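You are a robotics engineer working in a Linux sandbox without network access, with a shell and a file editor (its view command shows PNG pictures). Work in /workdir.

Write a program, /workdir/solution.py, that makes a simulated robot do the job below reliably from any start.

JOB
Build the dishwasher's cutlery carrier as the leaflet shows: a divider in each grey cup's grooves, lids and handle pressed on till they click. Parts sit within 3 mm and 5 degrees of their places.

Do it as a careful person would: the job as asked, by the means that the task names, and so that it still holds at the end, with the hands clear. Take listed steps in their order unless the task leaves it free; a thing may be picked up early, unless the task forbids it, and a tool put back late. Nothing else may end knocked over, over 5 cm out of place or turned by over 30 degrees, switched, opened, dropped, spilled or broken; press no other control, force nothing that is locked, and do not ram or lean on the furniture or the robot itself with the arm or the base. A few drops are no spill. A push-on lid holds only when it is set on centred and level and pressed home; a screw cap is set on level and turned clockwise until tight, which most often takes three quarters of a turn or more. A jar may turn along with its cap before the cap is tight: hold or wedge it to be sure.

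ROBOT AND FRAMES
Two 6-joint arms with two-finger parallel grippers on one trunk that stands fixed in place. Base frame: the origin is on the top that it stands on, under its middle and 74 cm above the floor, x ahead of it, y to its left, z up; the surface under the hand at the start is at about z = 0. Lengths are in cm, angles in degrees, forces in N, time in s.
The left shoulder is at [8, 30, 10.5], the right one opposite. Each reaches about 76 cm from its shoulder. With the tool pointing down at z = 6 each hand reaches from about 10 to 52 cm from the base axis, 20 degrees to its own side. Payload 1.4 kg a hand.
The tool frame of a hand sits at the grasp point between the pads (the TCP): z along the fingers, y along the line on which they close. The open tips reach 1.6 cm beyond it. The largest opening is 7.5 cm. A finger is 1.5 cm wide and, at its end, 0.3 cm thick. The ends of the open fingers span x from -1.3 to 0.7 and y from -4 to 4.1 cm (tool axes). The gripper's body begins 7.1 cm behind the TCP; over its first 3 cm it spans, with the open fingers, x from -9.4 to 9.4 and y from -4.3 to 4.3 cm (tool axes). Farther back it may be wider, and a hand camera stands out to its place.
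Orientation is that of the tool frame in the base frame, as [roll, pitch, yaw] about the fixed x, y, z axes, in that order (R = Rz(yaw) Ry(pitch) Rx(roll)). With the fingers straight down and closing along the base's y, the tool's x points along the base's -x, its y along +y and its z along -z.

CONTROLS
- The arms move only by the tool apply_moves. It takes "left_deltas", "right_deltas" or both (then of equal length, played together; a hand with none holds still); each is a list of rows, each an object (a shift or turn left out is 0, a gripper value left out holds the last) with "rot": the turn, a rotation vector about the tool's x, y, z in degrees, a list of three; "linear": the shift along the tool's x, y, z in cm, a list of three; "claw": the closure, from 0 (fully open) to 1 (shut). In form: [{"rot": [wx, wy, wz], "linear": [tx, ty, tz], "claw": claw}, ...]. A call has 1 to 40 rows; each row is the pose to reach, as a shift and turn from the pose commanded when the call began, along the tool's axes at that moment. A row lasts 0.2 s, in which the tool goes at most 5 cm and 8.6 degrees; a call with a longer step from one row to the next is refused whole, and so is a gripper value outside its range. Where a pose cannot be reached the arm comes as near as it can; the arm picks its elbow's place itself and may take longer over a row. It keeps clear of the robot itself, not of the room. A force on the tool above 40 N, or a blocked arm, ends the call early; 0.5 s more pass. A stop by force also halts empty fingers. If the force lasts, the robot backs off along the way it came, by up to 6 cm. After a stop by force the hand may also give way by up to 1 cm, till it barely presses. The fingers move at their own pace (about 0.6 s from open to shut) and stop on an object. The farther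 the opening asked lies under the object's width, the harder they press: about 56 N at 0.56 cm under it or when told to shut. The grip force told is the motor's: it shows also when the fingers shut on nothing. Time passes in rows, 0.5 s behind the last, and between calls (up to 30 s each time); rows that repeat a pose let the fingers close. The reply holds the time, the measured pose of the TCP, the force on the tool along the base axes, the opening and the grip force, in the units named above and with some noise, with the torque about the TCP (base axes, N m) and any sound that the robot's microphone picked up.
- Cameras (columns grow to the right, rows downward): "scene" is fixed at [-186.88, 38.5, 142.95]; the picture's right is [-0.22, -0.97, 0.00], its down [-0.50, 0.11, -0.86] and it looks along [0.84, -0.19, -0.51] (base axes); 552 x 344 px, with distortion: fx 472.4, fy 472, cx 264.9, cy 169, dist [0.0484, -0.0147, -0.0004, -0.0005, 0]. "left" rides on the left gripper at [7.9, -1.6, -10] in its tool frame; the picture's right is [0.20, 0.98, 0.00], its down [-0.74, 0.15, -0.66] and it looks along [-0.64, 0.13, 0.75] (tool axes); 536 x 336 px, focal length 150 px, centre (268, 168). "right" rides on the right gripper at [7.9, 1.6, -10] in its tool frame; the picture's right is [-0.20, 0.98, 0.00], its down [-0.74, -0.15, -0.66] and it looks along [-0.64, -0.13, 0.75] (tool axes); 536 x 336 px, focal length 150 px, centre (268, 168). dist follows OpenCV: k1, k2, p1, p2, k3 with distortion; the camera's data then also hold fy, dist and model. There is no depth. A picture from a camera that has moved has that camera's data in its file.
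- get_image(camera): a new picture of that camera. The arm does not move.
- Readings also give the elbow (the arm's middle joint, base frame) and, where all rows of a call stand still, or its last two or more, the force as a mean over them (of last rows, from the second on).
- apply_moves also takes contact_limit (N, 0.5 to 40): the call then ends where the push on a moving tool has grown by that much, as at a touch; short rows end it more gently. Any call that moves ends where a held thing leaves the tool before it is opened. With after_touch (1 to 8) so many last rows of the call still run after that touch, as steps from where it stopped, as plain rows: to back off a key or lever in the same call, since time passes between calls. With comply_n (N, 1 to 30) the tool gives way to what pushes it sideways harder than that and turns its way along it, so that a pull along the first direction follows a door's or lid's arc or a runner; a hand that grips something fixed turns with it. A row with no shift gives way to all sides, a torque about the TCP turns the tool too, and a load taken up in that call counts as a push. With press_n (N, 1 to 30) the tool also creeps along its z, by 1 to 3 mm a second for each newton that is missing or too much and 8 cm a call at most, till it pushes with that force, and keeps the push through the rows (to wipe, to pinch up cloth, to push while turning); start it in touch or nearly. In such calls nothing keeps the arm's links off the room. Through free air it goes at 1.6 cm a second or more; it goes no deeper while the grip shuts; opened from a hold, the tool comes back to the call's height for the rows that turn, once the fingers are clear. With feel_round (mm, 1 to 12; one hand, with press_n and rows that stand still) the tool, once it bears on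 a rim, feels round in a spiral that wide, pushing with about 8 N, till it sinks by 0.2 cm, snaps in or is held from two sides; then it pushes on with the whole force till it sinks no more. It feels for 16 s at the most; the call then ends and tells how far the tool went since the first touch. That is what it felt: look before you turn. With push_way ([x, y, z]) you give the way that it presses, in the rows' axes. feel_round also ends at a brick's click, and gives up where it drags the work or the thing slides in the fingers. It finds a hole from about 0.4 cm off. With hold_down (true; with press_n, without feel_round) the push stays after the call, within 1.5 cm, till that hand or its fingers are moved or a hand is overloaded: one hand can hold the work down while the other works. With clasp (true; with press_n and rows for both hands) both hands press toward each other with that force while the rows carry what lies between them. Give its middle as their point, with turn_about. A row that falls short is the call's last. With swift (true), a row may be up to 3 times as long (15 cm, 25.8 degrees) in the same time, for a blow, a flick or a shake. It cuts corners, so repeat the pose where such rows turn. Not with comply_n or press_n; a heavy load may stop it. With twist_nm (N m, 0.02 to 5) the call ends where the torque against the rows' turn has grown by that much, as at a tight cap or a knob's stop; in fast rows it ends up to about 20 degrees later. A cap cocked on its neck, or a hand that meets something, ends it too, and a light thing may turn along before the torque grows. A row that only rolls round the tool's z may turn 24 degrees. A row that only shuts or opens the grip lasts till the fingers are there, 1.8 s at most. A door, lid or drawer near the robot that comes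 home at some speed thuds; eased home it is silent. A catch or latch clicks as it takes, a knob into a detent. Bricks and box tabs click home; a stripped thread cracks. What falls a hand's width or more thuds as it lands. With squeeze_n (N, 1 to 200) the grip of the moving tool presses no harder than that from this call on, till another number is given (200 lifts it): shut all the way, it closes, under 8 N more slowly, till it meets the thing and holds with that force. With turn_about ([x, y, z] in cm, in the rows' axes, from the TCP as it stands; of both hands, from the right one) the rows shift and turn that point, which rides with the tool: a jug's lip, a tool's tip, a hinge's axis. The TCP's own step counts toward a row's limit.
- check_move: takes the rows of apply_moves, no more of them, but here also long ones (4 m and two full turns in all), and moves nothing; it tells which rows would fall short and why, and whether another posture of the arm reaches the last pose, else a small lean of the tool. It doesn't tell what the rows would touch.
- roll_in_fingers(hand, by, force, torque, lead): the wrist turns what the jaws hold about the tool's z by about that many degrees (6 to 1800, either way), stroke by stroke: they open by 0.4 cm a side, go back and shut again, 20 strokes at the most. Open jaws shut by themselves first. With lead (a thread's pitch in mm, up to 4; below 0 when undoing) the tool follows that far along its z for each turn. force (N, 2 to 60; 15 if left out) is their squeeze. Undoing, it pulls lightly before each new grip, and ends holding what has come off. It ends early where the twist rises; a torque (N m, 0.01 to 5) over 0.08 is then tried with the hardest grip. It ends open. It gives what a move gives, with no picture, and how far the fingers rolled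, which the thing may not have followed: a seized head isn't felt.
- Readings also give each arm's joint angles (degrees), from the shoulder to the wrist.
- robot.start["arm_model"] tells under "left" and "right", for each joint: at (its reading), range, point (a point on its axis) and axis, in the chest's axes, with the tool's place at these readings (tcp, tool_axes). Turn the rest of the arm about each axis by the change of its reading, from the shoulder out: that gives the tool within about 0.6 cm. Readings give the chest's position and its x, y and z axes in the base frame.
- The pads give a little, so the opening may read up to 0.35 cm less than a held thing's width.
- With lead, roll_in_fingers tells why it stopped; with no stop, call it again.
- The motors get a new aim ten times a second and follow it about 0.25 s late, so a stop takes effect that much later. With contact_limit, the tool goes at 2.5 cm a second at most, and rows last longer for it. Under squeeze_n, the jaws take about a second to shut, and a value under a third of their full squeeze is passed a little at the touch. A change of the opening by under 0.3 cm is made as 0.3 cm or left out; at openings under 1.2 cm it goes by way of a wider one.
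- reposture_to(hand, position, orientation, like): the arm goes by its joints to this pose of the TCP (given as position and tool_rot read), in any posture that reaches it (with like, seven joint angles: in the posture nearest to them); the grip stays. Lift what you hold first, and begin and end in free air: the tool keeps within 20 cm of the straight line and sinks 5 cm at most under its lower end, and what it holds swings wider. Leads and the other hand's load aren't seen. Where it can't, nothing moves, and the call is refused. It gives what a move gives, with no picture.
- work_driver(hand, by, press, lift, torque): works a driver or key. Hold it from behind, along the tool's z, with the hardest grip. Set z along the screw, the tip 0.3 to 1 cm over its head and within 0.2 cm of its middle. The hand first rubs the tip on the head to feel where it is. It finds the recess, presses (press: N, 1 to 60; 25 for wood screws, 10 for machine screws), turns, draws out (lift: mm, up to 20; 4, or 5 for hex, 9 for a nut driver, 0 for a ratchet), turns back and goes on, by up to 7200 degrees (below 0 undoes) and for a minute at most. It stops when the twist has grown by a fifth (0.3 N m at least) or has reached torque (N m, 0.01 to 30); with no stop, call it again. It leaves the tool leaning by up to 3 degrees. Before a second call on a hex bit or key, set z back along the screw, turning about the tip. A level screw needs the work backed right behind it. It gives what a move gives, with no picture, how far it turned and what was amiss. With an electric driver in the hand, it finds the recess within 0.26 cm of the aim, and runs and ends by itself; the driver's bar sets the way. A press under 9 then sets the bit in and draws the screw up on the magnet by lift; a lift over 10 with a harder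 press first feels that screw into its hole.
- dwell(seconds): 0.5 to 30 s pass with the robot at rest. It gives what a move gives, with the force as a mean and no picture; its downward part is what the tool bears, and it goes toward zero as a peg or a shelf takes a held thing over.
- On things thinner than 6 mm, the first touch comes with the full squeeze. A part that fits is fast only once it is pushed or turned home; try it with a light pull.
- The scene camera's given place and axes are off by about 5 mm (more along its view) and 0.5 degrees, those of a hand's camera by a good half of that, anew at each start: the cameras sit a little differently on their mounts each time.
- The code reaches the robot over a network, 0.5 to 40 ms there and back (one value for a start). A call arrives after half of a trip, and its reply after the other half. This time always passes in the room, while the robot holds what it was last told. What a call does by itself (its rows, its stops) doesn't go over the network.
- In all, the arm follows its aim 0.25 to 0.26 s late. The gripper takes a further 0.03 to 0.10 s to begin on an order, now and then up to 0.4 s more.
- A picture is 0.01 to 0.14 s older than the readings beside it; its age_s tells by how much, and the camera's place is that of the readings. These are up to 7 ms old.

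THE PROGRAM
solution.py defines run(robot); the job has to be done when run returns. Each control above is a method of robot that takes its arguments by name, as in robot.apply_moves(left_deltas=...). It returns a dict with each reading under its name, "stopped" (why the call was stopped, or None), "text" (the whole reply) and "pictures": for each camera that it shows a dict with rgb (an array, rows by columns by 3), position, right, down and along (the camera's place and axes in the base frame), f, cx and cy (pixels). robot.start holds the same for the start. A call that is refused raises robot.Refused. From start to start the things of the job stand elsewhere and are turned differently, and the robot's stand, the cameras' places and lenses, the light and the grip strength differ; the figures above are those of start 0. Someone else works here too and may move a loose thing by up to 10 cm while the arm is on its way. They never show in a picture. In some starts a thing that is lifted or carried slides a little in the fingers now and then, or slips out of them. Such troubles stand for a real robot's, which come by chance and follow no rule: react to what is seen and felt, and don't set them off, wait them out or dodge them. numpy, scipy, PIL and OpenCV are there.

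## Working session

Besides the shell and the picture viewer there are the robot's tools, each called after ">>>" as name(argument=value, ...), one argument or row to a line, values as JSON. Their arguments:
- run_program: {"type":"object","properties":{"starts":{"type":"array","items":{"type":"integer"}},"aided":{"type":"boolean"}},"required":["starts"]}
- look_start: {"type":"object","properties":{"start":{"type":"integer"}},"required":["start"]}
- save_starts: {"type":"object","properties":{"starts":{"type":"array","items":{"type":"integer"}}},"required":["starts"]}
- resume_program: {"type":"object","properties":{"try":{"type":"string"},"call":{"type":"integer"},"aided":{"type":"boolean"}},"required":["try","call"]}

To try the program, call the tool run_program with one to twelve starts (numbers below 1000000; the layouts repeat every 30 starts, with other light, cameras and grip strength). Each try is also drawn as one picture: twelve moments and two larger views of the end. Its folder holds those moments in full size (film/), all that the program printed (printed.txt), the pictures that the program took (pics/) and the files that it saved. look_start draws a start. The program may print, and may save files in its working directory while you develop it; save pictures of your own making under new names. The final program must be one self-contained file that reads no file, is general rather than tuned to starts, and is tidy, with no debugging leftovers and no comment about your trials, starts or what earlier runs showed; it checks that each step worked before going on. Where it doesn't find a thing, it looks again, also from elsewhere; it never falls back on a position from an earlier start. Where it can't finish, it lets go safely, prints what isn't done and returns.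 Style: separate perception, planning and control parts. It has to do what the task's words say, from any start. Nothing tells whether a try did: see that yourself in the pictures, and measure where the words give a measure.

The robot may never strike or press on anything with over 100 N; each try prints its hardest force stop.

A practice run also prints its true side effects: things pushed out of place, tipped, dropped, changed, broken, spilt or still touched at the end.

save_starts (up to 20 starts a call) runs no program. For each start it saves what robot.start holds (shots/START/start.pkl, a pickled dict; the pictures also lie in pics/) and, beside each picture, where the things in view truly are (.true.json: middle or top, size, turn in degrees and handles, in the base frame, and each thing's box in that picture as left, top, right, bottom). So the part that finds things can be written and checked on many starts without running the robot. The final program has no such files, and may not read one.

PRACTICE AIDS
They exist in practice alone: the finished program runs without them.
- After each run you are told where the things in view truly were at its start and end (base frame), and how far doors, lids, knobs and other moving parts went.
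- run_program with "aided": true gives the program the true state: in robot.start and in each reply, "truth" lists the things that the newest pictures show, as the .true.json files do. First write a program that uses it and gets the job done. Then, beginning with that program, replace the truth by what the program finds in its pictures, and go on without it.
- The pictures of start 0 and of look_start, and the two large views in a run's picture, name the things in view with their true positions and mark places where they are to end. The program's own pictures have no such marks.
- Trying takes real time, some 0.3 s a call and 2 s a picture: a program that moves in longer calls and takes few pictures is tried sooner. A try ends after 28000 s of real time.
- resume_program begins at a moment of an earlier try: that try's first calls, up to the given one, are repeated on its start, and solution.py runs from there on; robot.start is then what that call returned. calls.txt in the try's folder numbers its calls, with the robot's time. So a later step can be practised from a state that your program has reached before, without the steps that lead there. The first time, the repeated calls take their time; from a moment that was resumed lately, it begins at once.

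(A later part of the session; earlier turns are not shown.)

>>> run_program(
  starts=[95,98,101,104,107,110,113,116],
)

```text
start 95: the program ran to its end; ended at 524 s after 307 calls; force stops 0; side effects: none; picture: runs/022_start95/film.png
truly, at the start (base frame, cm): carrier frame middle [20.6, -10.0, 1.8], turned -94.0 degrees; cutlery cup middle [9.9, 11.0, 5.0], turned 83.0 degrees; divider middle [26.6, -33.5, 5.7], turned 0.0 degrees; cutlery cup middle [39.7, 24.3, 5.0], turned -107.0 degrees; divider middle [34.4, -33.5, 5.7], turned 0.0 degrees; cutlery cup middle [23.9, 23.8, 5.0], turned 171.0 degrees; divider middle [42.2, -33.7, 5.7], turned 0.0 degrees; small-parts cup middle [42.2, 12.4, 5.0], turned 66.0 degrees; slotted lid middle [41.3, -24.2, 1.3], turned -75.0 degrees; slotted lid middle [39.4, -5.9, 1.3], turned -102.0 degrees; slotted lid middle [36.8, -15.1, 1.3], turned -80.0 degrees; mesh lid middle [44.9, 2.8, 1.3], turned -90.0 degrees; carrier handle middle [33.3, -44.5, 10.1], turned -9.0 degrees; hot handle middle [38.9, 34.0, 1.3], turned -70.0 degrees; divider stand middle [34.4, -33.5, 1.5], turned 0.0 degrees; bell cover middle [29.9, 35.0, 1.4], turned -90.0 degrees
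truly, at the end (base frame, cm): carrier frame middle [20.6, -9.9, 1.8], turned -94.0 degrees; cutlery cup middle [20.8, -6.8, 5.4], turned 86.0 degrees; cutlery cup middle [21.3, -0.6, 5.4], turned -94.0 degrees; divider middle [21.3, -0.5, 5.2], turned 86.0 degrees; cutlery cup middle [20.4, -13.0, 5.4], turned 86.0 degrees; divider middle [20.8, -6.7, 5.2], turned 86.0 degrees; small-parts cup middle [19.9, -19.2, 5.4], turned 86.0 degrees; slotted lid middle [20.4, -13.0, 11.1], turned 86.0 degrees; slotted lid middle [21.3, -0.6, 11.1], turned -94.0 degrees; slotted lid middle [20.8, -6.8, 11.1], turned -94.0 degrees; mesh lid middle [19.9, -19.2, 11.1], turned -94.0 degrees; carrier handle middle [20.6, -9.9, 9.3], turned 86.0 degrees; bonnet nut middle [22.4, 35.0, 0.8], turned -90.0 degrees; bell cover middle [29.9, 35.0, 1.4], turned -90.0 degrees; bonnet nut middle [22.4, 43.5, 0.8], turned -90.0 degrees; bell cover middle [29.9, 43.5, 1.4], turned -90.0 degrees
Setback: no free way for the right arm
The carrier is built.

start 98: the program ran to its end; ended at 563 s after 335 calls; force stops 0; side effects: none; picture: runs/022_start98/film.png
truly, at the start (base frame, cm): carrier frame middle [21.9, -22.5, 1.8], turned -93.0 degrees; cutlery cup middle [26.3, 5.4, 5.0], turned 22.0 degrees; divider middle [22.2, -43.1, 5.7], turned -2.0 degrees; cutlery cup middle [38.1, 5.0, 5.0], turned 131.0 degrees; divider middle [30.0, -43.4, 5.7], turned -2.0 degrees; cutlery cup middle [12.1, 8.4, 5.0], turned 111.0 degrees; divider middle [37.8, -43.7, 5.7], turned -2.0 degrees; small-parts cup middle [49.8, 3.3, 5.0], turned 90.0 degrees; slotted lid middle [41.0, -33.8, 1.3], turned -87.0 degrees; slotted lid middle [40.6, -15.2, 1.3], turned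 -94.0 degrees; slotted lid middle [38.1, -24.6, 1.3], turned -93.0 degrees; mesh lid middle [38.5, -5.2, 1.3], turned -93.0 degrees; carrier handle middle [31.9, -52.2, 10.1], turned -2.0 degrees; cold handle middle [38.9, 34.0, 1.3], turned -35.0 degrees; hot handle middle [38.9, 24.0, 1.3], turned -70.0 degrees; filter housing middle [15.4, -72.0, 6.0], turned -90.0 degrees
truly, at the end (base frame, cm): carrier frame middle [21.6, -10.6, 1.8], turned -95.0 degrees; cutlery cup middle [21.9, -7.5, 5.4], turned 85.0 degrees; divider middle [21.4, -13.7, 5.2], turned 85.0 degrees; cutlery cup middle [22.4, -1.3, 5.4], turned 85.0 degrees; divider middle [22.0, -7.5, 5.2], turned 85.0 degrees; cutlery cup middle [21.4, -13.7, 5.4], turned 85.0 degrees; divider middle [22.5, -1.2, 5.2], turned 85.0 degrees; small-parts cup middle [20.8, -19.9, 5.4], turned -95.0 degrees; slotted lid middle [22.4, -1.3, 11.1], turned 85.0 degrees; slotted lid middle [21.9, -7.5, 11.1], turned -95.0 degrees; slotted lid middle [21.4, -13.7, 11.1], turned -95.0 degrees; mesh lid middle [20.8, -19.9, 11.1], turned -95.0 degrees; carrier handle middle [21.6, -10.6, 9.3], turned 85.0 degrees; bonnet nut middle [22.4, 33.5, 0.8], turned -90.0 degrees; bell cover middle [29.9, 33.5, 1.4], turned -90.0 degrees; divider stand middle [30.0, -43.3, 1.5], turned -2.0 degrees
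The carrier is built.

start 101: the program ran to its end; ended at 573 s after 337 calls; force stops 0; side effects: none; picture: runs/022_start101/film.png
truly, at the start (base frame, cm): carrier frame middle [22.5, -9.7, 1.8], turned -98.0 degrees; cutlery cup middle [12.5, 13.7, 5.0], turned -3.0 degrees; divider middle [26.6, -33.5, 5.7], turned 0.0 degrees; cutlery cup middle [56.5, 17.6, 5.0], turned 95.0 degrees; divider middle [34.4, -33.5, 5.7], turned 0.0 degrees; cutlery cup middle [26.5, 20.8, 5.0], turned -7.0 degrees; divider middle [42.2, -33.3, 5.7], turned 0.0 degrees; small-parts cup middle [36.2, 12.2, 5.0], turned -94.0 degrees; slotted lid middle [40.3, -24.8, 1.3], turned -105.0 degrees; slotted lid middle [36.6, -4.3, 1.3], turned -88.0 degrees; slotted lid middle [40.2, -15.3, 1.3], turned -90.0 degrees; mesh lid middle [36.6, 3.8, 1.3], turned 90.0 degrees; carrier handle middle [33.9, -41.6, 10.1], turned 0.0 degrees; hot handle middle [38.9, 34.0, 1.3], turned -70.0 degrees; divider stand middle [34.4, -33.5, 1.5], turned 0.0 degrees; bell cover middle [29.9, 35.0, 1.4], turned -90.0 degrees
truly, at the end (base frame, cm): carrier frame middle [22.4, -9.6, 1.8], turned -98.0 degrees; cutlery cup middle [22.8, -6.5, 5.4], turned -98.0 degrees; divider middle [21.9, -12.6, 5.2], turned 82.0 degrees; cutlery cup middle [21.9, -12.6, 5.4], turned -98.0 degrees; divider middle [22.8, -6.4, 5.2], turned 82.0 degrees; cutlery cup middle [23.7, -0.4, 5.4], turned -98.0 degrees; divider middle [23.8, -0.3, 5.2], turned 82.0 degrees; small-parts cup middle [21.1, -18.8, 5.4], turned -98.0 degrees; slotted lid middle [22.8, -6.5, 11.1], turned -98.0 degrees; slotted lid middle [23.7, -0.4, 11.1], turned -98.0 degrees; slotted lid middle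 [21.9, -12.6, 11.1], turned -98.0 degrees; mesh lid middle [21.1, -18.8, 11.1], turned 82.0 degrees; carrier handle middle [22.4, -9.6, 9.3], turned 82.0 degrees; bonnet nut middle [22.4, 35.0, 0.8], turned -90.0 degrees; bonnet nut middle [22.4, 43.5, 0.8], turned -90.0 degrees; bell cover middle [29.9, 35.0, 1.4], turned -90.0 degrees
Setback: the grey cup slid in the fingers
Setback: no free way for the right arm
The carrier is built.

start 104: the program ran to its end; ended at 606 s after 359 calls; force stops 0; side effects: none; picture: runs/022_start104/film.png
truly, at the start (base frame, cm): carrier frame middle [22.9, -12.8, 1.8], turned 62.0 degrees; cutlery cup middle [27.7, 15.8, 5.0], turned 173.0 degrees; divider middle [28.5, -34.7, 5.7], turned 2.0 degrees; cutlery cup middle [40.7, 22.4, 5.0], turned -87.0 degrees; divider middle [36.3, -34.4, 5.7], turned 2.0 degrees; cutlery cup middle [15.4, 20.5, 5.0], turned -166.0 degrees; divider middle [44.1, -34.1, 5.7], turned 2.0 degrees; small-parts cup middle [42.4, 12.6, 5.0], turned 110.0 degrees; slotted lid middle [41.6, -24.4, 1.3], turned -82.0 degrees; slotted lid middle [43.2, -6.2, 1.3], turned -86.0 degrees; slotted lid middle [42.5, -15.6, 1.3], turned -85.0 degrees; mesh lid middle [41.1, 1.6, 1.3], turned -89.0 degrees; carrier handle middle [33.3, -45.1, 10.1], turned 3.0 degrees; bell cover middle [29.9, 35.0, 1.4], turned -90.0 degrees; divider stand middle [36.3, -34.4, 1.5], turned 2.0 degrees; hot handle middle [38.9, 34.0, 1.3], turned -70.0 degrees
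truly, at the end (base frame, cm): carrier frame middle [22.9, -12.7, 1.8], turned 62.0 degrees; cutlery cup middle [24.3, -9.9, 5.4], turned 62.0 degrees; divider middle [21.4, -15.4, 5.2], turned 62.0 degrees; cutlery cup middle [27.4, -4.5, 5.4], turned -118.0 degrees; divider middle [24.3, -9.9, 5.2], turned 62.0 degrees; cutlery cup middle [21.4, -15.5, 5.4], turned -118.0 degrees; divider middle [27.4, -4.5, 5.2], turned 62.0 degrees; small-parts cup middle [18.5, -20.9, 5.4], turned 62.0 degrees; slotted lid middle [21.4, -15.5, 11.1], turned -118.0 degrees; slotted lid middle [24.3, -9.9, 11.1], turned -118.0 degrees; slotted lid middle [27.4, -4.5, 11.1], turned -118.0 degrees; mesh lid middle [18.5, -20.9, 11.1], turned -118.0 degrees; carrier handle middle [22.9, -12.7, 9.3], turned 62.0 degrees; bonnet nut middle [22.4, 35.0, 0.8], turned -90.0 degrees; bell cover middle [29.9, 35.0, 1.4], turned -90.0 degrees; bonnet nut middle [22.4, 43.5, 0.8], turned -90.0 degrees
Setback: no free way for the right arm
Setback: the divider slipped out of the fingers
The carrier is built.

start 107: the program ran to its end; ended at 1091 s after 712 calls; force stops 0; side effects: none; picture: runs/022_start107/film.png
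truly, at the start (base frame, cm): carrier frame middle [22.6, -14.5, 1.8], turned 100.0 degrees; cutlery cup middle [34.0, 12.3, 5.0], turned -74.0 degrees; cutlery cup middle [40.1, 23.1, 5.0], turned -10.0 degrees; divider middle [25.6, -35.8, 5.7], turned -1.0 degrees; cutlery cup middle [22.7, 22.5, 5.0], turned 77.0 degrees; divider middle [33.4, -35.9, 5.7], turned -1.0 degrees; small-parts cup middle [53.7, 12.2, 5.0], turned 128.0 degrees; slotted lid middle [37.3, -25.3, 1.3], turned -82.0 degrees; slotted lid middle [39.5, -6.2, 1.3], turned -76.0 degrees; slotted lid middle [40.1, -15.3, 1.3], turned -80.0 degrees; mesh lid middle [39.9, 2.9, 1.3], turned -87.0 degrees; carrier handle middle [34.7, -44.9, 10.1], turned -6.0 degrees; hot handle middle [38.9, 34.0, 1.3], turned -70.0 degrees; bell cover middle [29.9, 35.0, 1.4], turned -90.0 degrees; dome nut middle [46.4, 39.0, 1.1], turned -90.0 degrees; cold handle middle [38.9, 44.0, 1.3], turned -35.0 degrees
truly, at the end (base frame, cm): carrier frame middle [21.2, -10.3, 1.8], turned 87.0 degrees; cutlery cup middle [21.3, -7.2, 5.4], turned -93.0 degrees; divider middle [20.9, -13.4, 5.2], turned 87.0 degrees; cutlery cup middle [21.7, -1.0, 5.4], turned -93.0 degrees; divider middle [21.3, -7.2, 5.2], turned 87.0 degrees; cutlery cup middle [20.9, -13.4, 5.4], turned 87.0 degrees; divider middle [21.7, -1.0, 5.2], turned 87.0 degrees; small-parts cup middle [20.7, -19.7, 5.4], turned 87.0 degrees; slotted lid middle [20.9, -13.4, 11.1], turned 87.0 degrees; slotted lid middle [21.7, -1.0, 11.1], turned -93.0 degrees; slotted lid middle [21.3, -7.2, 11.1], turned -93.0 degrees; mesh lid middle [20.7, -19.7, 11.1], turned -93.0 degrees; carrier handle middle [21.2, -10.3, 9.3], turned 87.0 degrees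; bonnet nut middle [22.4, 35.0, 0.8], turned -90.0 degrees; bell cover middle [29.9, 35.0, 1.4], turned -90.0 degrees; bonnet nut middle [22.4, 43.5, 0.8], turned -90.0 degrees
Setback: no way to seat a divider
Setback: the slotted lid does not go in
Setback: the slotted lid does not go in
Setback: the slotted lid does not go in
Setback: the slotted lid does not go in
Setback: the slotted lid does not go in
Setback: the slotted lid does not go in
Setback: the slotted lid does not go in
Setback: the slotted lid does not go in
Setback: the slotted lid does not go in
The carrier is built.

start 110: the program ran to its end; ended at 610 s after 370 calls; force stops 0; side effects: none; picture: runs/022_start110/film.png
truly, at the start (base frame, cm): carrier frame middle [16.0, -8.4, 1.8], turned 85.0 degrees; cutlery cup middle [20.9, 13.6, 5.0], turned -103.0 degrees; divider middle [22.0, -29.7, 5.7], turned 3.0 degrees; cutlery cup middle [41.1, 25.1, 5.0], turned -85.0 degrees; divider middle [29.8, -29.2, 5.7], turned 3.0 degrees; cutlery cup middle [19.5, 28.6, 5.0], turned 92.0 degrees; divider middle [37.6, -28.8, 5.7], turned 3.0 degrees; small-parts cup middle [46.3, 11.1, 5.0], turned 175.0 degrees; slotted lid middle [30.7, -17.7, 1.3], turned -153.0 degrees; slotted lid middle [26.9, 2.8, 1.3], turned 4.0 degrees; slotted lid middle [42.6, -13.9, 1.3], turned 77.0 degrees; mesh lid middle [39.8, -1.9, 1.3], turned -101.0 degrees; carrier handle middle [39.9, -43.0, 10.1], turned -4.0 degrees; hot handle middle [38.9, 34.0, 1.3], turned -70.0 degrees; divider stand middle [29.8, -29.2, 1.5], turned 3.0 degrees; bell cover middle [29.9, 35.0, 1.4], turned -90.0 degrees
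truly, at the end (base frame, cm): carrier frame middle [16.1, -8.5, 1.8], turned 85.0 degrees; cutlery cup middle [16.9, 0.8, 5.4], turned -95.0 degrees; divider middle [15.9, -11.6, 5.2], turned 85.0 degrees; cutlery cup middle [16.3, -5.4, 5.4], turned -95.0 degrees; divider middle [16.3, -5.4, 5.2], turned 85.0 degrees; cutlery cup middle [15.8, -11.6, 5.4], turned 85.0 degrees; divider middle [16.9, 0.9, 5.2], turned 85.0 degrees; small-parts cup middle [15.3, -17.8, 5.4], turned -94.0 degrees; slotted lid middle [16.3, -5.4, 11.1], turned -95.0 degrees; slotted lid middle [15.8, -11.6, 11.1], turned 86.0 degrees; slotted lid middle [16.9, 0.8, 11.1], turned 85.0 degrees; mesh lid middle [15.3, -17.8, 11.1], turned -94.0 degrees; carrier handle middle [16.1, -8.5, 9.3], turned 85.0 degrees; bonnet nut middle [22.4, 35.0, 0.8], turned -90.0 degrees; bell cover middle [29.9, 35.0, 1.4], turned -90.0 degrees; bonnet nut middle [22.4, 43.5, 0.8], turned -90.0 degrees
Setback: the grey cup slipped out of the fingers
The carrier is built.

start 113: the program ran to its end; ended at 554 s after 321 calls; force stops 0; side effects: none; picture: runs/022_start113/film.png
truly, at the start (base frame, cm): carrier frame middle [21.7, -2.2, 1.8], turned -69.0 degrees; cutlery cup middle [15.6, 21.7, 5.0], turned -89.0 degrees; divider middle [21.5, -22.7, 5.7], turned -2.0 degrees; cutlery cup middle [48.7, 30.8, 5.0], turned 17.0 degrees; divider middle [29.3, -23.0, 5.7], turned -2.0 degrees; cutlery cup middle [22.9, 35.9, 5.0], turned -11.0 degrees; divider middle [37.1, -23.3, 5.7], turned -2.0 degrees; small-parts cup middle [38.0, 23.4, 5.0], turned -93.0 degrees; slotted lid middle [41.7, -14.3, 1.3], turned -93.0 degrees; slotted lid middle [38.1, 2.7,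 1.3], turned -82.0 degrees; slotted lid middle [41.0, -5.8, 1.3], turned -98.0 degrees; mesh lid middle [42.4, 13.3, 1.3], turned -91.0 degrees; carrier handle middle [35.6, -34.2, 10.2], turned 5.0 degrees; divider stand middle [29.3, -23.0, 1.5], turned -2.0 degrees; handle stand middle [35.6, -33.7, 1.7], turned 5.0 degrees; hot handle middle [38.9, 44.0, 1.3], turned -70.0 degrees
truly, at the end (base frame, cm): carrier frame middle [21.6, -2.1, 1.8], turned -69.0 degrees; cutlery cup middle [22.7, -5.1, 5.4], turned -69.0 degrees; divider middle [22.7, -5.0, 5.2], turned 111.0 degrees; cutlery cup middle [18.2, 6.5, 5.4], turned -69.0 degrees; divider middle [20.4, 0.8, 5.2], turned 111.0 degrees; cutlery cup middle [20.4, 0.8, 5.4], turned -69.0 degrees; divider middle [18.2, 6.6, 5.2], turned 111.0 degrees; small-parts cup middle [24.9, -10.8, 5.4], turned -69.0 degrees; slotted lid middle [22.7, -5.1, 11.1], turned -69.0 degrees; slotted lid middle [18.2, 6.5, 11.1], turned -69.0 degrees; slotted lid middle [20.4, 0.8, 11.1], turned -69.0 degrees; mesh lid middle [24.9, -10.8, 11.1], turned -69.0 degrees; carrier handle middle [21.6, -2.1, 9.3], turned 111.0 degrees; filter housing middle [25.4, -52.0, 6.0], turned -90.0 degrees; bonnet nut middle [22.4, 45.0, 0.8], turned -90.0 degrees; bell cover middle [29.9, 45.0, 1.4], turned -90.0 degrees
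The carrier is built.

start 116: the program ran to its end; ended at 559 s after 331 calls; force stops 0; side effects: none; picture: runs/022_start116/film.png
truly, at the start (base frame, cm): carrier frame middle [24.0, -29.1, 1.8], turned -83.0 degrees; cutlery cup middle [13.4, -7.3, 5.0], turned -75.0 degrees; divider middle [13.9, -50.1, 5.7], turned -10.0 degrees; cutlery cup middle [56.0, -2.5, 5.0], turned -64.0 degrees; divider middle [21.6, -51.4, 5.7], turned -10.0 degrees; cutlery cup middle [30.3, -6.6, 5.0], turned 89.0 degrees; divider middle [29.3, -52.7, 5.7], turned -10.0 degrees; small-parts cup middle [41.7, -7.7, 5.0], turned -78.0 degrees; slotted lid middle [41.6, -50.1, 1.3], turned -77.0 degrees; slotted lid middle [43.2, -26.2, 1.3], turned -76.0 degrees; slotted lid middle [41.5, -40.0, 1.3], turned -112.0 degrees; mesh lid middle [42.7, -16.8, 1.3], turned -92.0 degrees; carrier handle middle [35.2, -64.9, 10.1], turned -8.0 degrees; cold handle middle [38.9, 24.0, 1.3], turned -35.0 degrees; bell cover middle [29.9, 23.5, 1.4], turned -90.0 degrees; dome nut middle [46.4, 19.0, 1.1], turned -90.0 degrees
truly, at the end (base frame, cm): carrier frame middle [22.7, -10.3, 1.8], turned -93.0 degrees; cutlery cup middle [22.8, -7.1, 5.4], turned -93.0 degrees; divider middle [22.6, -13.3, 5.2], turned 87.0 degrees; cutlery cup middle [22.6, -13.4, 5.4], turned -93.0 degrees; divider middle [22.8, -7.1, 5.2], turned 87.0 degrees; cutlery cup middle [23.2, -0.9, 5.4], turned 87.0 degrees; divider middle [23.2, -1.0, 5.2], turned 87.0 degrees; small-parts cup middle [22.1, -19.6, 5.4], turned -93.0 degrees; slotted lid middle [23.2, -0.9, 11.1], turned 87.0 degrees; slotted lid middle [22.6, -13.4, 11.1], turned 86.0 degrees; slotted lid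 middle [22.8, -7.1, 11.1], turned -93.0 degrees; mesh lid middle [22.1, -19.6, 11.1], turned -93.0 degrees; carrier handle middle [22.7, -10.3, 9.3], turned 87.0 degrees; faucet base middle [35.4, 46.0, 6.3], turned -90.0 degrees; divider stand middle [21.6, -51.3, 1.5], turned -10.0 degrees; bonnet nut middle [22.4, 23.5, 0.8], turned -90.0 degrees
The carrier is built.
```

View /workdir/runs/022_start107/film.png

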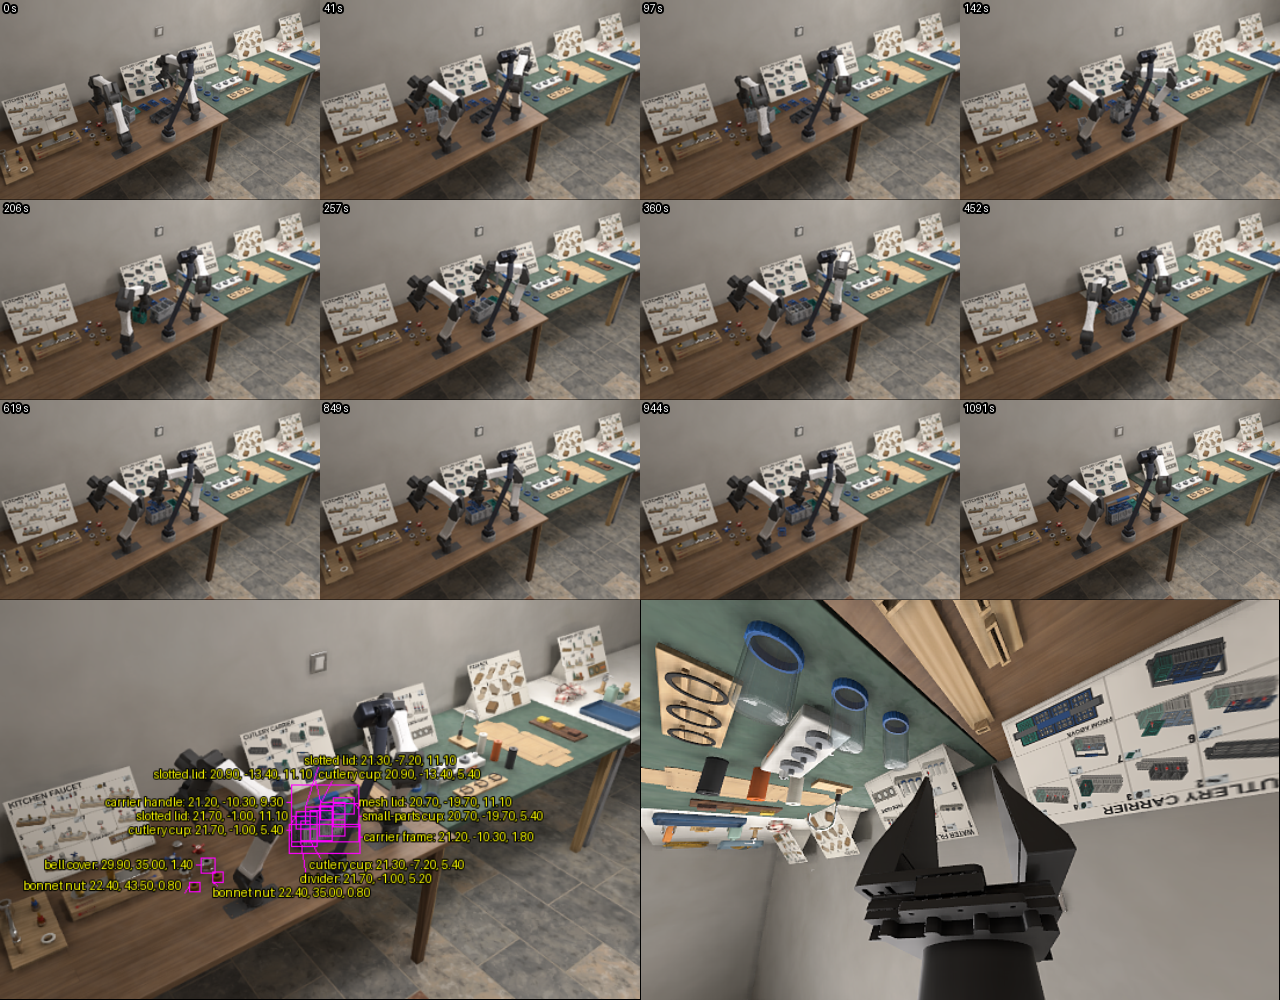

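```bash
cd /workdir && cp solution.py dev/solution_022.py && ls runs/022_start107 && ls runs/022_start107/pics | wc -l && head -c 1500 runs/022_start107/calls.txt && cat dev/stub.sh dev/view.py dev/dr.sh; ls dev/*.py
```

```text
calls.txt
film
film.png
pics
printed.txt
solution.py
530
1 3.1 s apply_moves
2 6.3 s apply_moves
3 11.5 s apply_moves
4 11.5 s get_image
5 13.9 s apply_moves
6 13.9 s get_image
7 16.3 s apply_moves
8 16.3 s get_image
9 18.9 s apply_moves
10 18.9 s get_image
11 22.1 s apply_moves
12 22.1 s get_image
13 26.5 s apply_moves
14 26.5 s get_image
15 29.1 s apply_moves
16 29.1 s get_image
17 31.7 s apply_moves
18 31.7 s get_image
19 35.5 s apply_moves
20 40.6 s apply_moves
21 40.7 s get_image
22 43.0 s apply_moves
23 43.1 s get_image
24 45.5 s apply_moves
25 45.5 s get_image
26 48.1 s apply_moves
27 48.1 s get_image
28 51.3 s apply_moves
29 51.3 s get_image
30 55.7 s apply_moves
31 55.7 s get_image
32 58.3 s apply_moves
33 58.3 s get_image
34 60.9 s apply_moves
35 60.9 s get_image
36 64.7 s apply_moves
37 97.0 s apply_moves
38 97.1 s get_image
39 98.9 s apply_moves
40 98.9 s get_image
41 100.8 s apply_moves
42 102.4 s apply_moves
43 104.1 s apply_moves
44 104.2 s get_image
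45 109.6 s apply_moves
46 109.6 s get_image
47 111.3 s apply_moves
48 111.4 s get_image
49 112.5 s apply_moves
50 116.9 s apply_moves
51 116.9 s get_image
52 118.7 s apply_moves
53 119.8 s apply_moves
54 121.8 s apply_moves
55 121.8 s get_image
56 126.6 s apply_moves
57 130.6 s apply_moves
58 130.6 s get_image
59 132.3 s apply_moves
60 132.4 s get_image
61 134.3 s apply_moves
62 135.9 s apply_moves
63 137.4 s apply_moves
64 137.4 s get_image
65 141.6 s apply_moves
66 141.6 s get_image
67 143.5 s apply_moves
68 143.5 s get_image
69 144.7 s apply_moves
70 149.3 s apply_movcat > /workdir/solution.py <<'F'
import sys; sys.path.insert(0,'/workdir/dev')
from harness import *
CFG['calls']=1; CFG['ck']=('grey cup','green cup','divider','slotted lid','handle')
def run(robot): guarded(prog.run,robot)
F
"""view.py RUN 'indices' [cols] [scale] [crop x0,y0,x1,y1] ; overlay of the tracked models"""
from harness import *
def load(run):
    import glob
    d=glob.glob(f'/workdir/runs/{run}')[0]
    P=[e for e in pickle.load(open(d+'/log.pkl','rb')) if e['kind']=='pic']
    F=sorted(glob.glob(d+'/pics/*.png'),key=lambda f:int(os.path.basename(f).split('_')[0]))[-len(P):]
    class Lazy(dict):
        def __missing__(s,k): return cv2.imread(s['file'])[...,::-1].copy()
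    for e,f in zip(P,F): e['pic']=Lazy(e['pic'],file=f)
    return P
def world_of(e,which='after'):
    d=dict(e.get(which) or e['before'])
    if d['cov'] is None: d['cov']=np.eye(len(d['state']))
    return restore(d)
if __name__=='__main__':
    P=load(sys.argv[1]); idx=eval(sys.argv[2]); cols=int(sys.argv[3]) if len(sys.argv)>3 else 2; S=int(sys.argv[4]) if len(sys.argv)>4 else 2
    crop=eval(sys.argv[5]) if len(sys.argv)>5 else None; mode=sys.argv[6] if len(sys.argv)>6 else 'o'
    ims=[];labs=[]
    for i in idx:
        e=P[i]; w=world_of(e); h=w.hands[e['h']]; pic=mkpic(h,e['pic'])
        for m in mode:
            im=overlay(w,h,pic,S) if m=='o' else cv2.resize(np.ascontiguousarray((255*(pic.rgb[...,::-1]/255.)**.8).astype(np.uint8)),None,fx=S,fy=S,interpolation=cv2.INTER_CUBIC)
            if crop: im=im[crop[1]*S:crop[3]*S,crop[0]*S:crop[2]*S]
            ims.append(im); labs.append(f"{i} t={e['t']}")
    mont(ims,'/workdir/dev/m.png',cols,1,rot=False,labels=labs)
grep -vE "^   #|^  pic|level|width|lowered" /workdir/runs/$1/trace.txt | awk '!/find .* 16 pics/ || NR>9' | cut -c1-${2:-170} | sed -E 's/, ?/ /g; s/ +/ /g; s/'"'"'//g'
dev/build.py
dev/cal0.py
dev/cal1.py
dev/cal2.py
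dev/cases.py
dev/drops.py
dev/e1.py
dev/ed.py
dev/expl.py
dev/final.py
dev/fing.py
dev/fric.py
dev/gen_rest.py
dev/geo0.py
dev/geo1.py
dev/geo2.py
dev/geo3.py
dev/harness.py
dev/kin.py
dev/kin0.py
dev/layouts.py
dev/lev.py
dev/models.py
dev/mont.py
dev/mv.py
dev/ortho.py
dev/plot.py
dev/prog.py
dev/prog_old.py
dev/showlog.py
dev/solution_018.py
dev/solution_022.py
dev/stiff.py
dev/stiff2.py
dev/summ.py
dev/t_32.py
dev/t_77.py
dev/t_alias.py
dev/t_arm.py
dev/t_bright.py
dev/t_c2.py
dev/t_c3.py
dev/t_col.py
dev/t_cover.py
dev/t_drop.py
dev/t_feat.py
dev/t_feat2.py
dev/t_find.py
dev/t_h.py
dev/t_hg.py
dev/t_leaflet.py
dev/t_plan.py
dev/t_r2.py
dev/t_r3.py
dev/t_r4.py
dev/t_r5.py
dev/t_replay.py
dev/t_rescue.py
dev/t_rest.py
dev/t_rest2.py
dev/t_route.py
dev/t_sv.py
dev/t_track.py
dev/t_tumble.py
dev/t_wide.py
dev/t_x.py
dev/top.py
dev/util.py
dev/v_drop.py
dev/v_drop2.py
dev/view.py
dev/vis.py
dev/zoom.py
```

```bash
cd /workdir && ls runs/022_start107/pics | grep png | wc -l && ls runs/022_start107/pics | grep png | tr '\n' ' ' | cut -c1-300; echo; cat runs/022_start107/pics/$(ls runs/022_start107/pics | grep json | sed -n 100p); echo; cat dev/mv.py; python3 - <<'E'
import glob,os,re
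F=sorted(glob.glob('/workdir/runs/022_start107/pics/*.png'),key=lambda f:int(os.path.basename(f).split('_')[0]))
T=[l.split() for l in open('/workdir/runs/022_start107/calls.txt') if 'get_image' in l]
print(len(F),len(T))
F=F[-len(T):]
print(' '.join(f"{i}:{int(float(t[1]))}{os.path.basename(f).split('_')[1][0]}" for i,(f,t) in enumerate(zip(F,T)) if float(t[1])>340))
E
```

```text
265
000_left.png 000_right.png 000_scene.png 006_left.png 008_left.png 010_left.png 013_left.png 015_left.png 018_left.png 020_left.png 023_left.png 027_right.png 029_right.png 031_right.png 034_right.png 036_right.png 039_right.png 041_right.png 044_right.png 048_left.png 050_left.png 055_left.png 058_

{"position": [20.45, 10.44, 21.52], "right": [0.9909, 0.1347, 0.0013], "down": [0.0523, -0.3939, 0.9176], "along": [0.1241, -0.9092, -0.3974], "f": 150.4, "cx": 268.0, "cy": 168.0, "age_s": 0.096}
"""mv.py 'run:idx run:idx ...' cols : crops round the tumbled/held part"""
from view import *
ims=[];labs=[]
for item in sys.argv[1].split():
    run,i,*nm=item.split(':'); P=load(run); e=P[int(i)]; w=world_of(e); h=w.hands[e['h']]; pic=mkpic(h,e['pic'])
    parts=[p for p in w.stock if nm and pname(p)==nm[0]]
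    c=pic.project(carry(inverse(h.camera())@parts[0].pose(),parts[0].kind.middle[None]))[0] if parts else np.array([268,130])
    S=int(sys.argv[3]) if len(sys.argv)>3 else 2; R=int(sys.argv[4]) if len(sys.argv)>4 else 90
    x,y=int(np.clip(c[0],R,536-R)),int(np.clip(c[1],R*.8,336-R*.8))
    for p in parts: p.found=True
    ims.append(overlay(w,h,pic,S,parts=parts)[int(y-R*.8)*S:int(y+R*.8)*S,(x-R)*S:(x+R)*S]); labs.append(item[4:])
mont(ims,'/workdir/dev/m.png',int(sys.argv[2]),1,rot=False,labels=labs)
265 262
71:342r 72:344r 73:351r 74:351r 75:356r 76:356r 77:360r 78:367r 79:368r 80:374r 81:381r 82:385l 83:388l 84:400l 85:405l 86:407l 87:413l 88:418l 89:426l 90:429l 91:431l 92:440l 93:444l 94:446l 95:453l 96:456l 97:458l 98:464l 99:477l 100:486r 101:487r 102:493r 103:499r 104:500r 105:506r 106:508r 107:509r 108:515r 109:517r 110:518r 111:524r 112:526r 113:528r 114:533r 115:537r 116:539r 117:544r 118:546r 119:548r 120:554r 121:555r 122:557r 123:563r 124:565r 125:566r 126:572r 127:579r 128:584r 129:586r 130:588r 131:593r 132:597r 133:599r 134:605r 135:607r 136:609r 137:614r 138:616r 139:618r 140:623r 141:625r 142:626r 143:632r 144:636r 145:638r 146:643r 147:645r 148:647r 149:652r 150:654r 151:656r 152:661r 153:664r 154:665r 155:672r 156:676r 157:677r 158:683r 159:685r 160:686r 161:692r 162:694r 163:695r 164:701r 165:703r 166:705r 167:711r 168:719r 169:724r 170:726r 171:728r 172:733r 173:737r 174:739r 175:744r 176:747r 177:748r 178:753r 179:755r 180:757r 181:762r 182:764r 183:766r 184:771r 185:775r 186:777r 187:782r 188:784r 189:786r 190:792r 191:794r 192:795r 193:801r 194:803r 195:804r 196:810r 197:814r 198:815r 199:821r 200:823r 201:825r 202:830r 203:832r 204:833r 205:840r 206:842r 207:843r 208:849r 209:856r 210:861r 211:866r 212:867r 213:873r 214:876r 215:878r 216:884r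 217:886r 218:888r 219:893r 220:896r 221:897r 222:903r 223:905r 224:906r 225:912r 226:916r 227:918r 228:924r 229:926r 230:927r 231:933r 232:935r 233:938r 234:944r 235:958r 236:961r 237:962r 238:968r 239:971r 240:973r 241:979r 242:991r 243:994r 244:995r 245:1001r 246:1004r 247:1006r 248:1013r 249:1026r 250:1030r 251:1032r 252:1037r 253:1040r 254:1043l 255:1048r 256:1048l 257:1051r 258:1051l 259:1064r 260:1064l 261:1081r
```

```bash
cd /workdir && cat > dev/raw.py <<'E'
"""raw.py RUN 'indices' cols scale crop : plain pictures of a run without log"""
import sys,glob,os,cv2,numpy as np
run=sys.argv[1]; F=sorted(glob.glob(f'/workdir/runs/{run}/pics/*.png'),key=lambda f:int(os.path.basename(f).split('_')[0]))[3:]
idx=eval(sys.argv[2]); cols=int(sys.argv[3]); S=float(sys.argv[4]); c=eval(sys.argv[5]) if len(sys.argv)>5 else (0,0,536,336)
ims=[]
for i in idx:
    im=cv2.imread(F[i])[c[1]:c[3],c[0]:c[2]]; im=(255*(im/255.)**.8).astype(np.uint8); im=cv2.resize(im,None,fx=S,fy=S,interpolation=cv2.INTER_CUBIC)
    cv2.putText(im,str(i),(3,16),0,.6,(0,255,255),2); ims.append(im)
while len(ims)%cols: ims.append(ims[0]*0)
cv2.imwrite('/workdir/dev/m.png',np.vstack([np.hstack(ims[k:k+cols]) for k in range(0,len(ims),cols)]))
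E
python3 dev/raw.py 022_start107 "[103,104,105,106,107,108,109,110,111]" 3 2 "(150,30,390,200)"
```

```text
(no output)
```

View /workdir/dev/m.png

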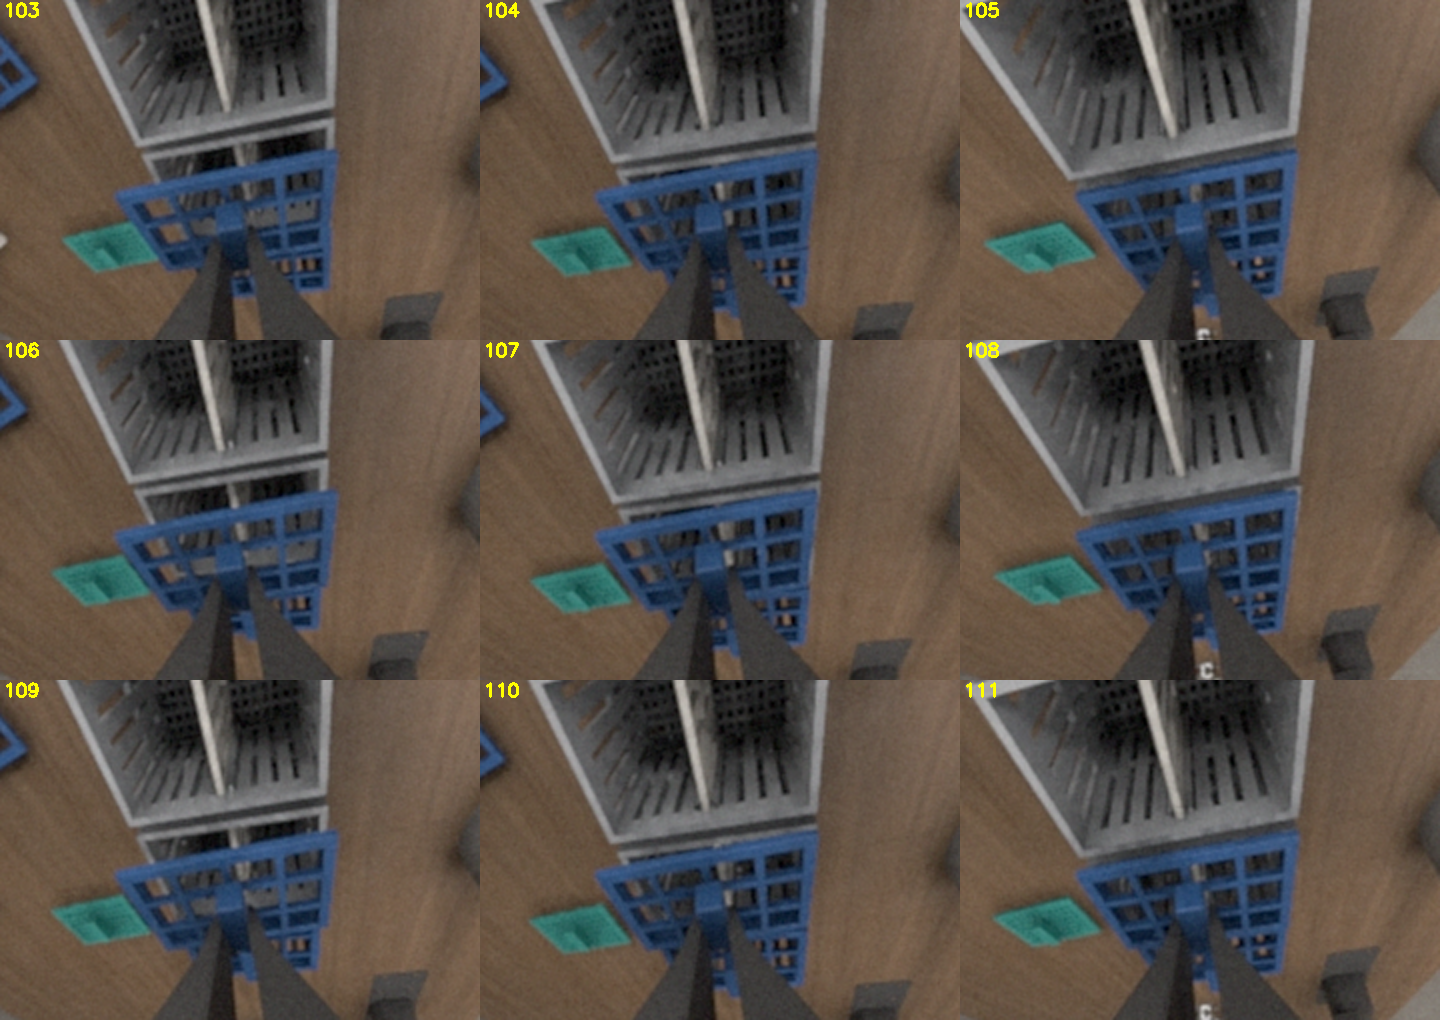

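```bash
cd /workdir && python3 dev/raw.py 022_start107 "[96,97,98,99,100,101,102,126,127,230,231,233,234,235,236,237]" 4 0.66 && bash dev/stub.sh && cat dev/harness.py
```

```text
"""development harness: logs every call, can seed the world from the truth, checkpoints for resume"""
from util import *
import prog, json, traceback
from layouts import things
class Tap:
    def __init__(s,robot): s.r=robot; s.start=robot.start; s.Refused=robot.Refused; s.n=0; s.t=robot.start.get('t',0); s.last=None; s.truth=robot.start.get('truth')
    def __getattr__(s,name):
        f=getattr(s.r,name)
        def g(**kw):
            s.n+=1; rep=f(**kw); s.last=rep
            if 't' in rep: s.t=rep['t']
            if 'truth' in rep and rep['truth']:
                s.truth=rep['truth']
                for t in tlist(s.truth):
                    TRUTH[:]=[o for o in TRUTH if not (o['name']==t['name'] and np.linalg.norm(np.subtract(o['centre'],t['centre']))<3)]+[t]
            if name!='get_image':
                side='left' if 'left_deltas' in kw else 'right'
                extra=[l for l in rep['text'].split('\n') if not l.startswith(('t:','left_','right_','chest')) and 'joints allow' not in l]
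                rows=kw.get(side+'_deltas',[])
                if CFG.get('calls'): out(f"   #{s.n} t={s.t:.1f} {side[0]} rows={len(rows)}",{k:v for k,v in kw.items() if 'deltas' not in k},np.array(rep[side+'_position']),'F',np.array(rep[side+'_wrist_force']),'w',rep[side+'_grip_width'],' | '.join(extra)[:300])
                LOG.append(dict(kind='move',n=s.n,kw=kw,rep={k:v for k,v in rep.items() if k!='pictures'}))
            return rep
        return g
TRUTH=[]; LOG=[]; CFG={}; FILE=[None]
def out(*a):
    if FILE[0] is None: FILE[0]=open('trace.txt','w')
    print(*[('%.2f'%x if isinstance(x,float) else x) for x in a],file=FILE[0],flush=True)
def flush(): save()
def startno(): return int(os.getcwd().split('start')[-1].split('_')[0])
def tlist(truth): return truth['things'] if isinstance(truth,dict) else (truth or [])
def truth_of(part,truth):
    c=carry(part.pose(),((part.kind.fine.low+part.kind.fine.high)/2)[None])[0]
    T=[t for t in tlist(truth) if KIND.get(t['name']) is part.kind]
    if not T: return None,c
    t=min(T,key=lambda t:np.linalg.norm(t['centre']-c)); return t,c
def pname(p): return p.kind.name.replace(' ','_')+str([q for q in p.world.stock if q.kind is p.kind].index(p))
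def snapshot(w): return dict(state=w.state.copy(),cov=np.float32(w.covariance),joints={k:(h.joints,h.opening) for k,h in w.hands.items()},
    parts=[(p.kind.name,p.slot,None if p.parent is None else p.parent.side if isinstance(p.parent,Hand) else w.stock.index(p.parent),p.anchor,p.slack,p.found) for p in w.stock])
KINDS={k.name:k for k in vars(prog).values() if isinstance(k,Kind)}
def restore(d):
    w=World()
    for name,slot,par,anchor,slack,*f in d['parts']:
        p=Part(w,KINDS[name]); p.slot,p.anchor,p.slack,p.found=slot,anchor,slack,f[0] if f else True; w.stock.append(p)
    for p,e in zip(w.stock,d['parts']): p.parent=None if e[2] is None else w.hands[e[2]] if isinstance(e[2],str) else w.stock[e[2]]
    w.state=d['state'].copy(); w.covariance=np.float64(d['cov'])+1e-10*np.eye(len(w.state))
    for k,h in w.hands.items(): h.joints,h.opening=d['joints'][k]
    return w
def patch(tap):
    pic0=Arm.picture; track0=World.track
    def picture(s):
        p=pic0(s); k=sum(e['kind']=='pic' for e in LOG); p.k=k
        LOG.append(dict(kind='pic',k=k,n=tap.n,t=tap.t,h=s.side,pic={a:b for a,b in tap.last['pictures'][s.side].items() if a!='rgb'},truth=tap.last.get('truth'),before=snapshot(s.world),tag=''))
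        return p
    def track(s,hand,pic,wanted=(),**kw):
        T0=hand.pose(); A0={p:(p.anchor,p.local()) for p in s.stock}; fits=track0(s,hand,pic,wanted,**kw)
        for p in s.stock:
            if p.anchor is not A0[p][0]: out('  SLIP',pname(p),to_twist(inverse(A0[p][1])@p.local())*[1,1,1,57,57,57])
        e=[e for e in LOG if e['kind']=='pic'][pic.k]; e['after']=snapshot(s); e['after']['cov']=None; e['wanted']=[s.stock.index(p) for p in wanted]
        txt=''
        for p in wanted:
            if p not in fits: continue
            f=fits[p]; txt+=f" {pname(p)}:{f.score:.2f}/{f.size:.0f}/{f.share:.2f}{'' if f.good() else ' BAD'}{' SHIFTED' if getattr(f,'shifted',0) else ''}"
            t,c=truth_of(p,e['truth'])
            if t and CFG.get('err',1): txt+=f" e={c-t['centre']} {((heading(p.pose())-t['yaw']+90)%180-90):.1f} tilt {np.degrees(np.arccos(min(1,p.pose()[2,2]))):.1f}/{t['tilt']}"
        out(f"  pic{pic.k} #{tap.n} t={tap.t:.1f} {hand.side[0]} jump %.2f %.2f"%gap(T0,hand.pose()),txt,'others',' '.join('%.2f'%f.score+(f'!{pname(p)}/{f.size:.0f}/{f.share:.1f}' if f.score<.36 and f.size>40 and f.share>.5 else '') for p,f in fits.items() if p not in wanted))
        return fits
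    Arm.picture=picture; World.track=track
    find0=prog.find
    def find(w,pics,root,*a,**k):
        t0=time.process_time(); ok=find0(w,pics,root,*a,**k); t,c=truth_of(root,TRUTH) if ok else (None,None)
        out('  find',pname(root),ok,len(pics),'pics',['%.2f'%r[0] for r in w.log],root.pose()[:2,3],'%.0f'%heading(root.pose()),'err',(c-t['centre'])[:2] if t else '-','%.0fs'%(time.process_time()-t0)); return ok
    prog.find=find
    adv0=Builder.advance
    def advance(b):
        seat=b.next_seat() if b.frame.found else None
        if seat and seat.kind.name in CFG.get('ck',()) and seat.kind.name not in CFG.setdefault('done',[]): CFG['done'].append(seat.kind.name); checkpoint(b,tap,seat.kind.name)
        return adv0(b)
    Builder.advance=advance
    Builder.note=lambda s,*a: out(f'[{tap.t:.1f} #{tap.n}]',*a)
class Pk(pickle.Pickler):
    def persistent_id(s,o): return ('kind',o.name) if isinstance(o,Kind) else ('tap',) if isinstance(o,Tap) else None
def checkpoint(b,tap,tag=''):
    with open(f'ck_{tap.n}.pkl','wb') as f: Pk(f).dump(b)
    out('CHECKPOINT',tap.n,tag)
def load_checkpoint(path,tap):
    u=pickle.Unpickler(open(path,'rb')); u.persistent_load=lambda i: KINDS[i[1]] if i[0]=='kind' else tap
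    return u.load()
def seed(w,s,noise=.3):
    rng=np.random.default_rng(0)
    for t in things(s%30):
        if t['name'] in KIND and t['name']!='divider': w.add(KIND[t['name']],None,tpose(t)@on_table(*rng.normal(0,noise,2),rng.normal(0,3*noise)),spread(.4,.4,.02,.05,.05,2),LOOSE)
    D=[t for t in things(s%30) if t['name']=='divider']
    if not w.all(DIVIDER_STAND): w.add(DIVIDER_STAND,None,on_table(*np.mean([t['centre'][:2] for t in D],0),D[0]['yaw']),spread(.4,.4,.02,.05,.05,2),LOOSE)
    for k in (-1,0,1): w.add(DIVIDER,w.all(DIVIDER_STAND)[0],shift(k*DIVIDER_PITCH,0,STAND_FLOOR),spread(.08,.05,.02,1,.3,.5))
    if not w.all(HANDLE_STAND): w.add(HANDLE_STAND,None,shift(0,0,-1.2)@w.all(HANDLE)[0].pose(),spread(.4,.4,.02,.05,.05,2),LOOSE)
    w.all(HANDLE)[0].put(w.all(HANDLE_STAND)[0],shift(0,0,STAND_FLOOR),spread(.1,.1,.02,1,.1,.4))
def save():
    pickle.dump(LOG,open('log.pkl','wb'))
def guarded(f,robot):
    tap=Tap(robot); patch(tap); t0=time.time()
    try: f(tap)
    except Exception: out(traceback.format_exc()); print(traceback.format_exc()[-600:])
    finally: save(); print('calls',tap.n,'sim',tap.t,'real %.0f cpu %.0f'%(time.time()-t0,time.process_time()))
```

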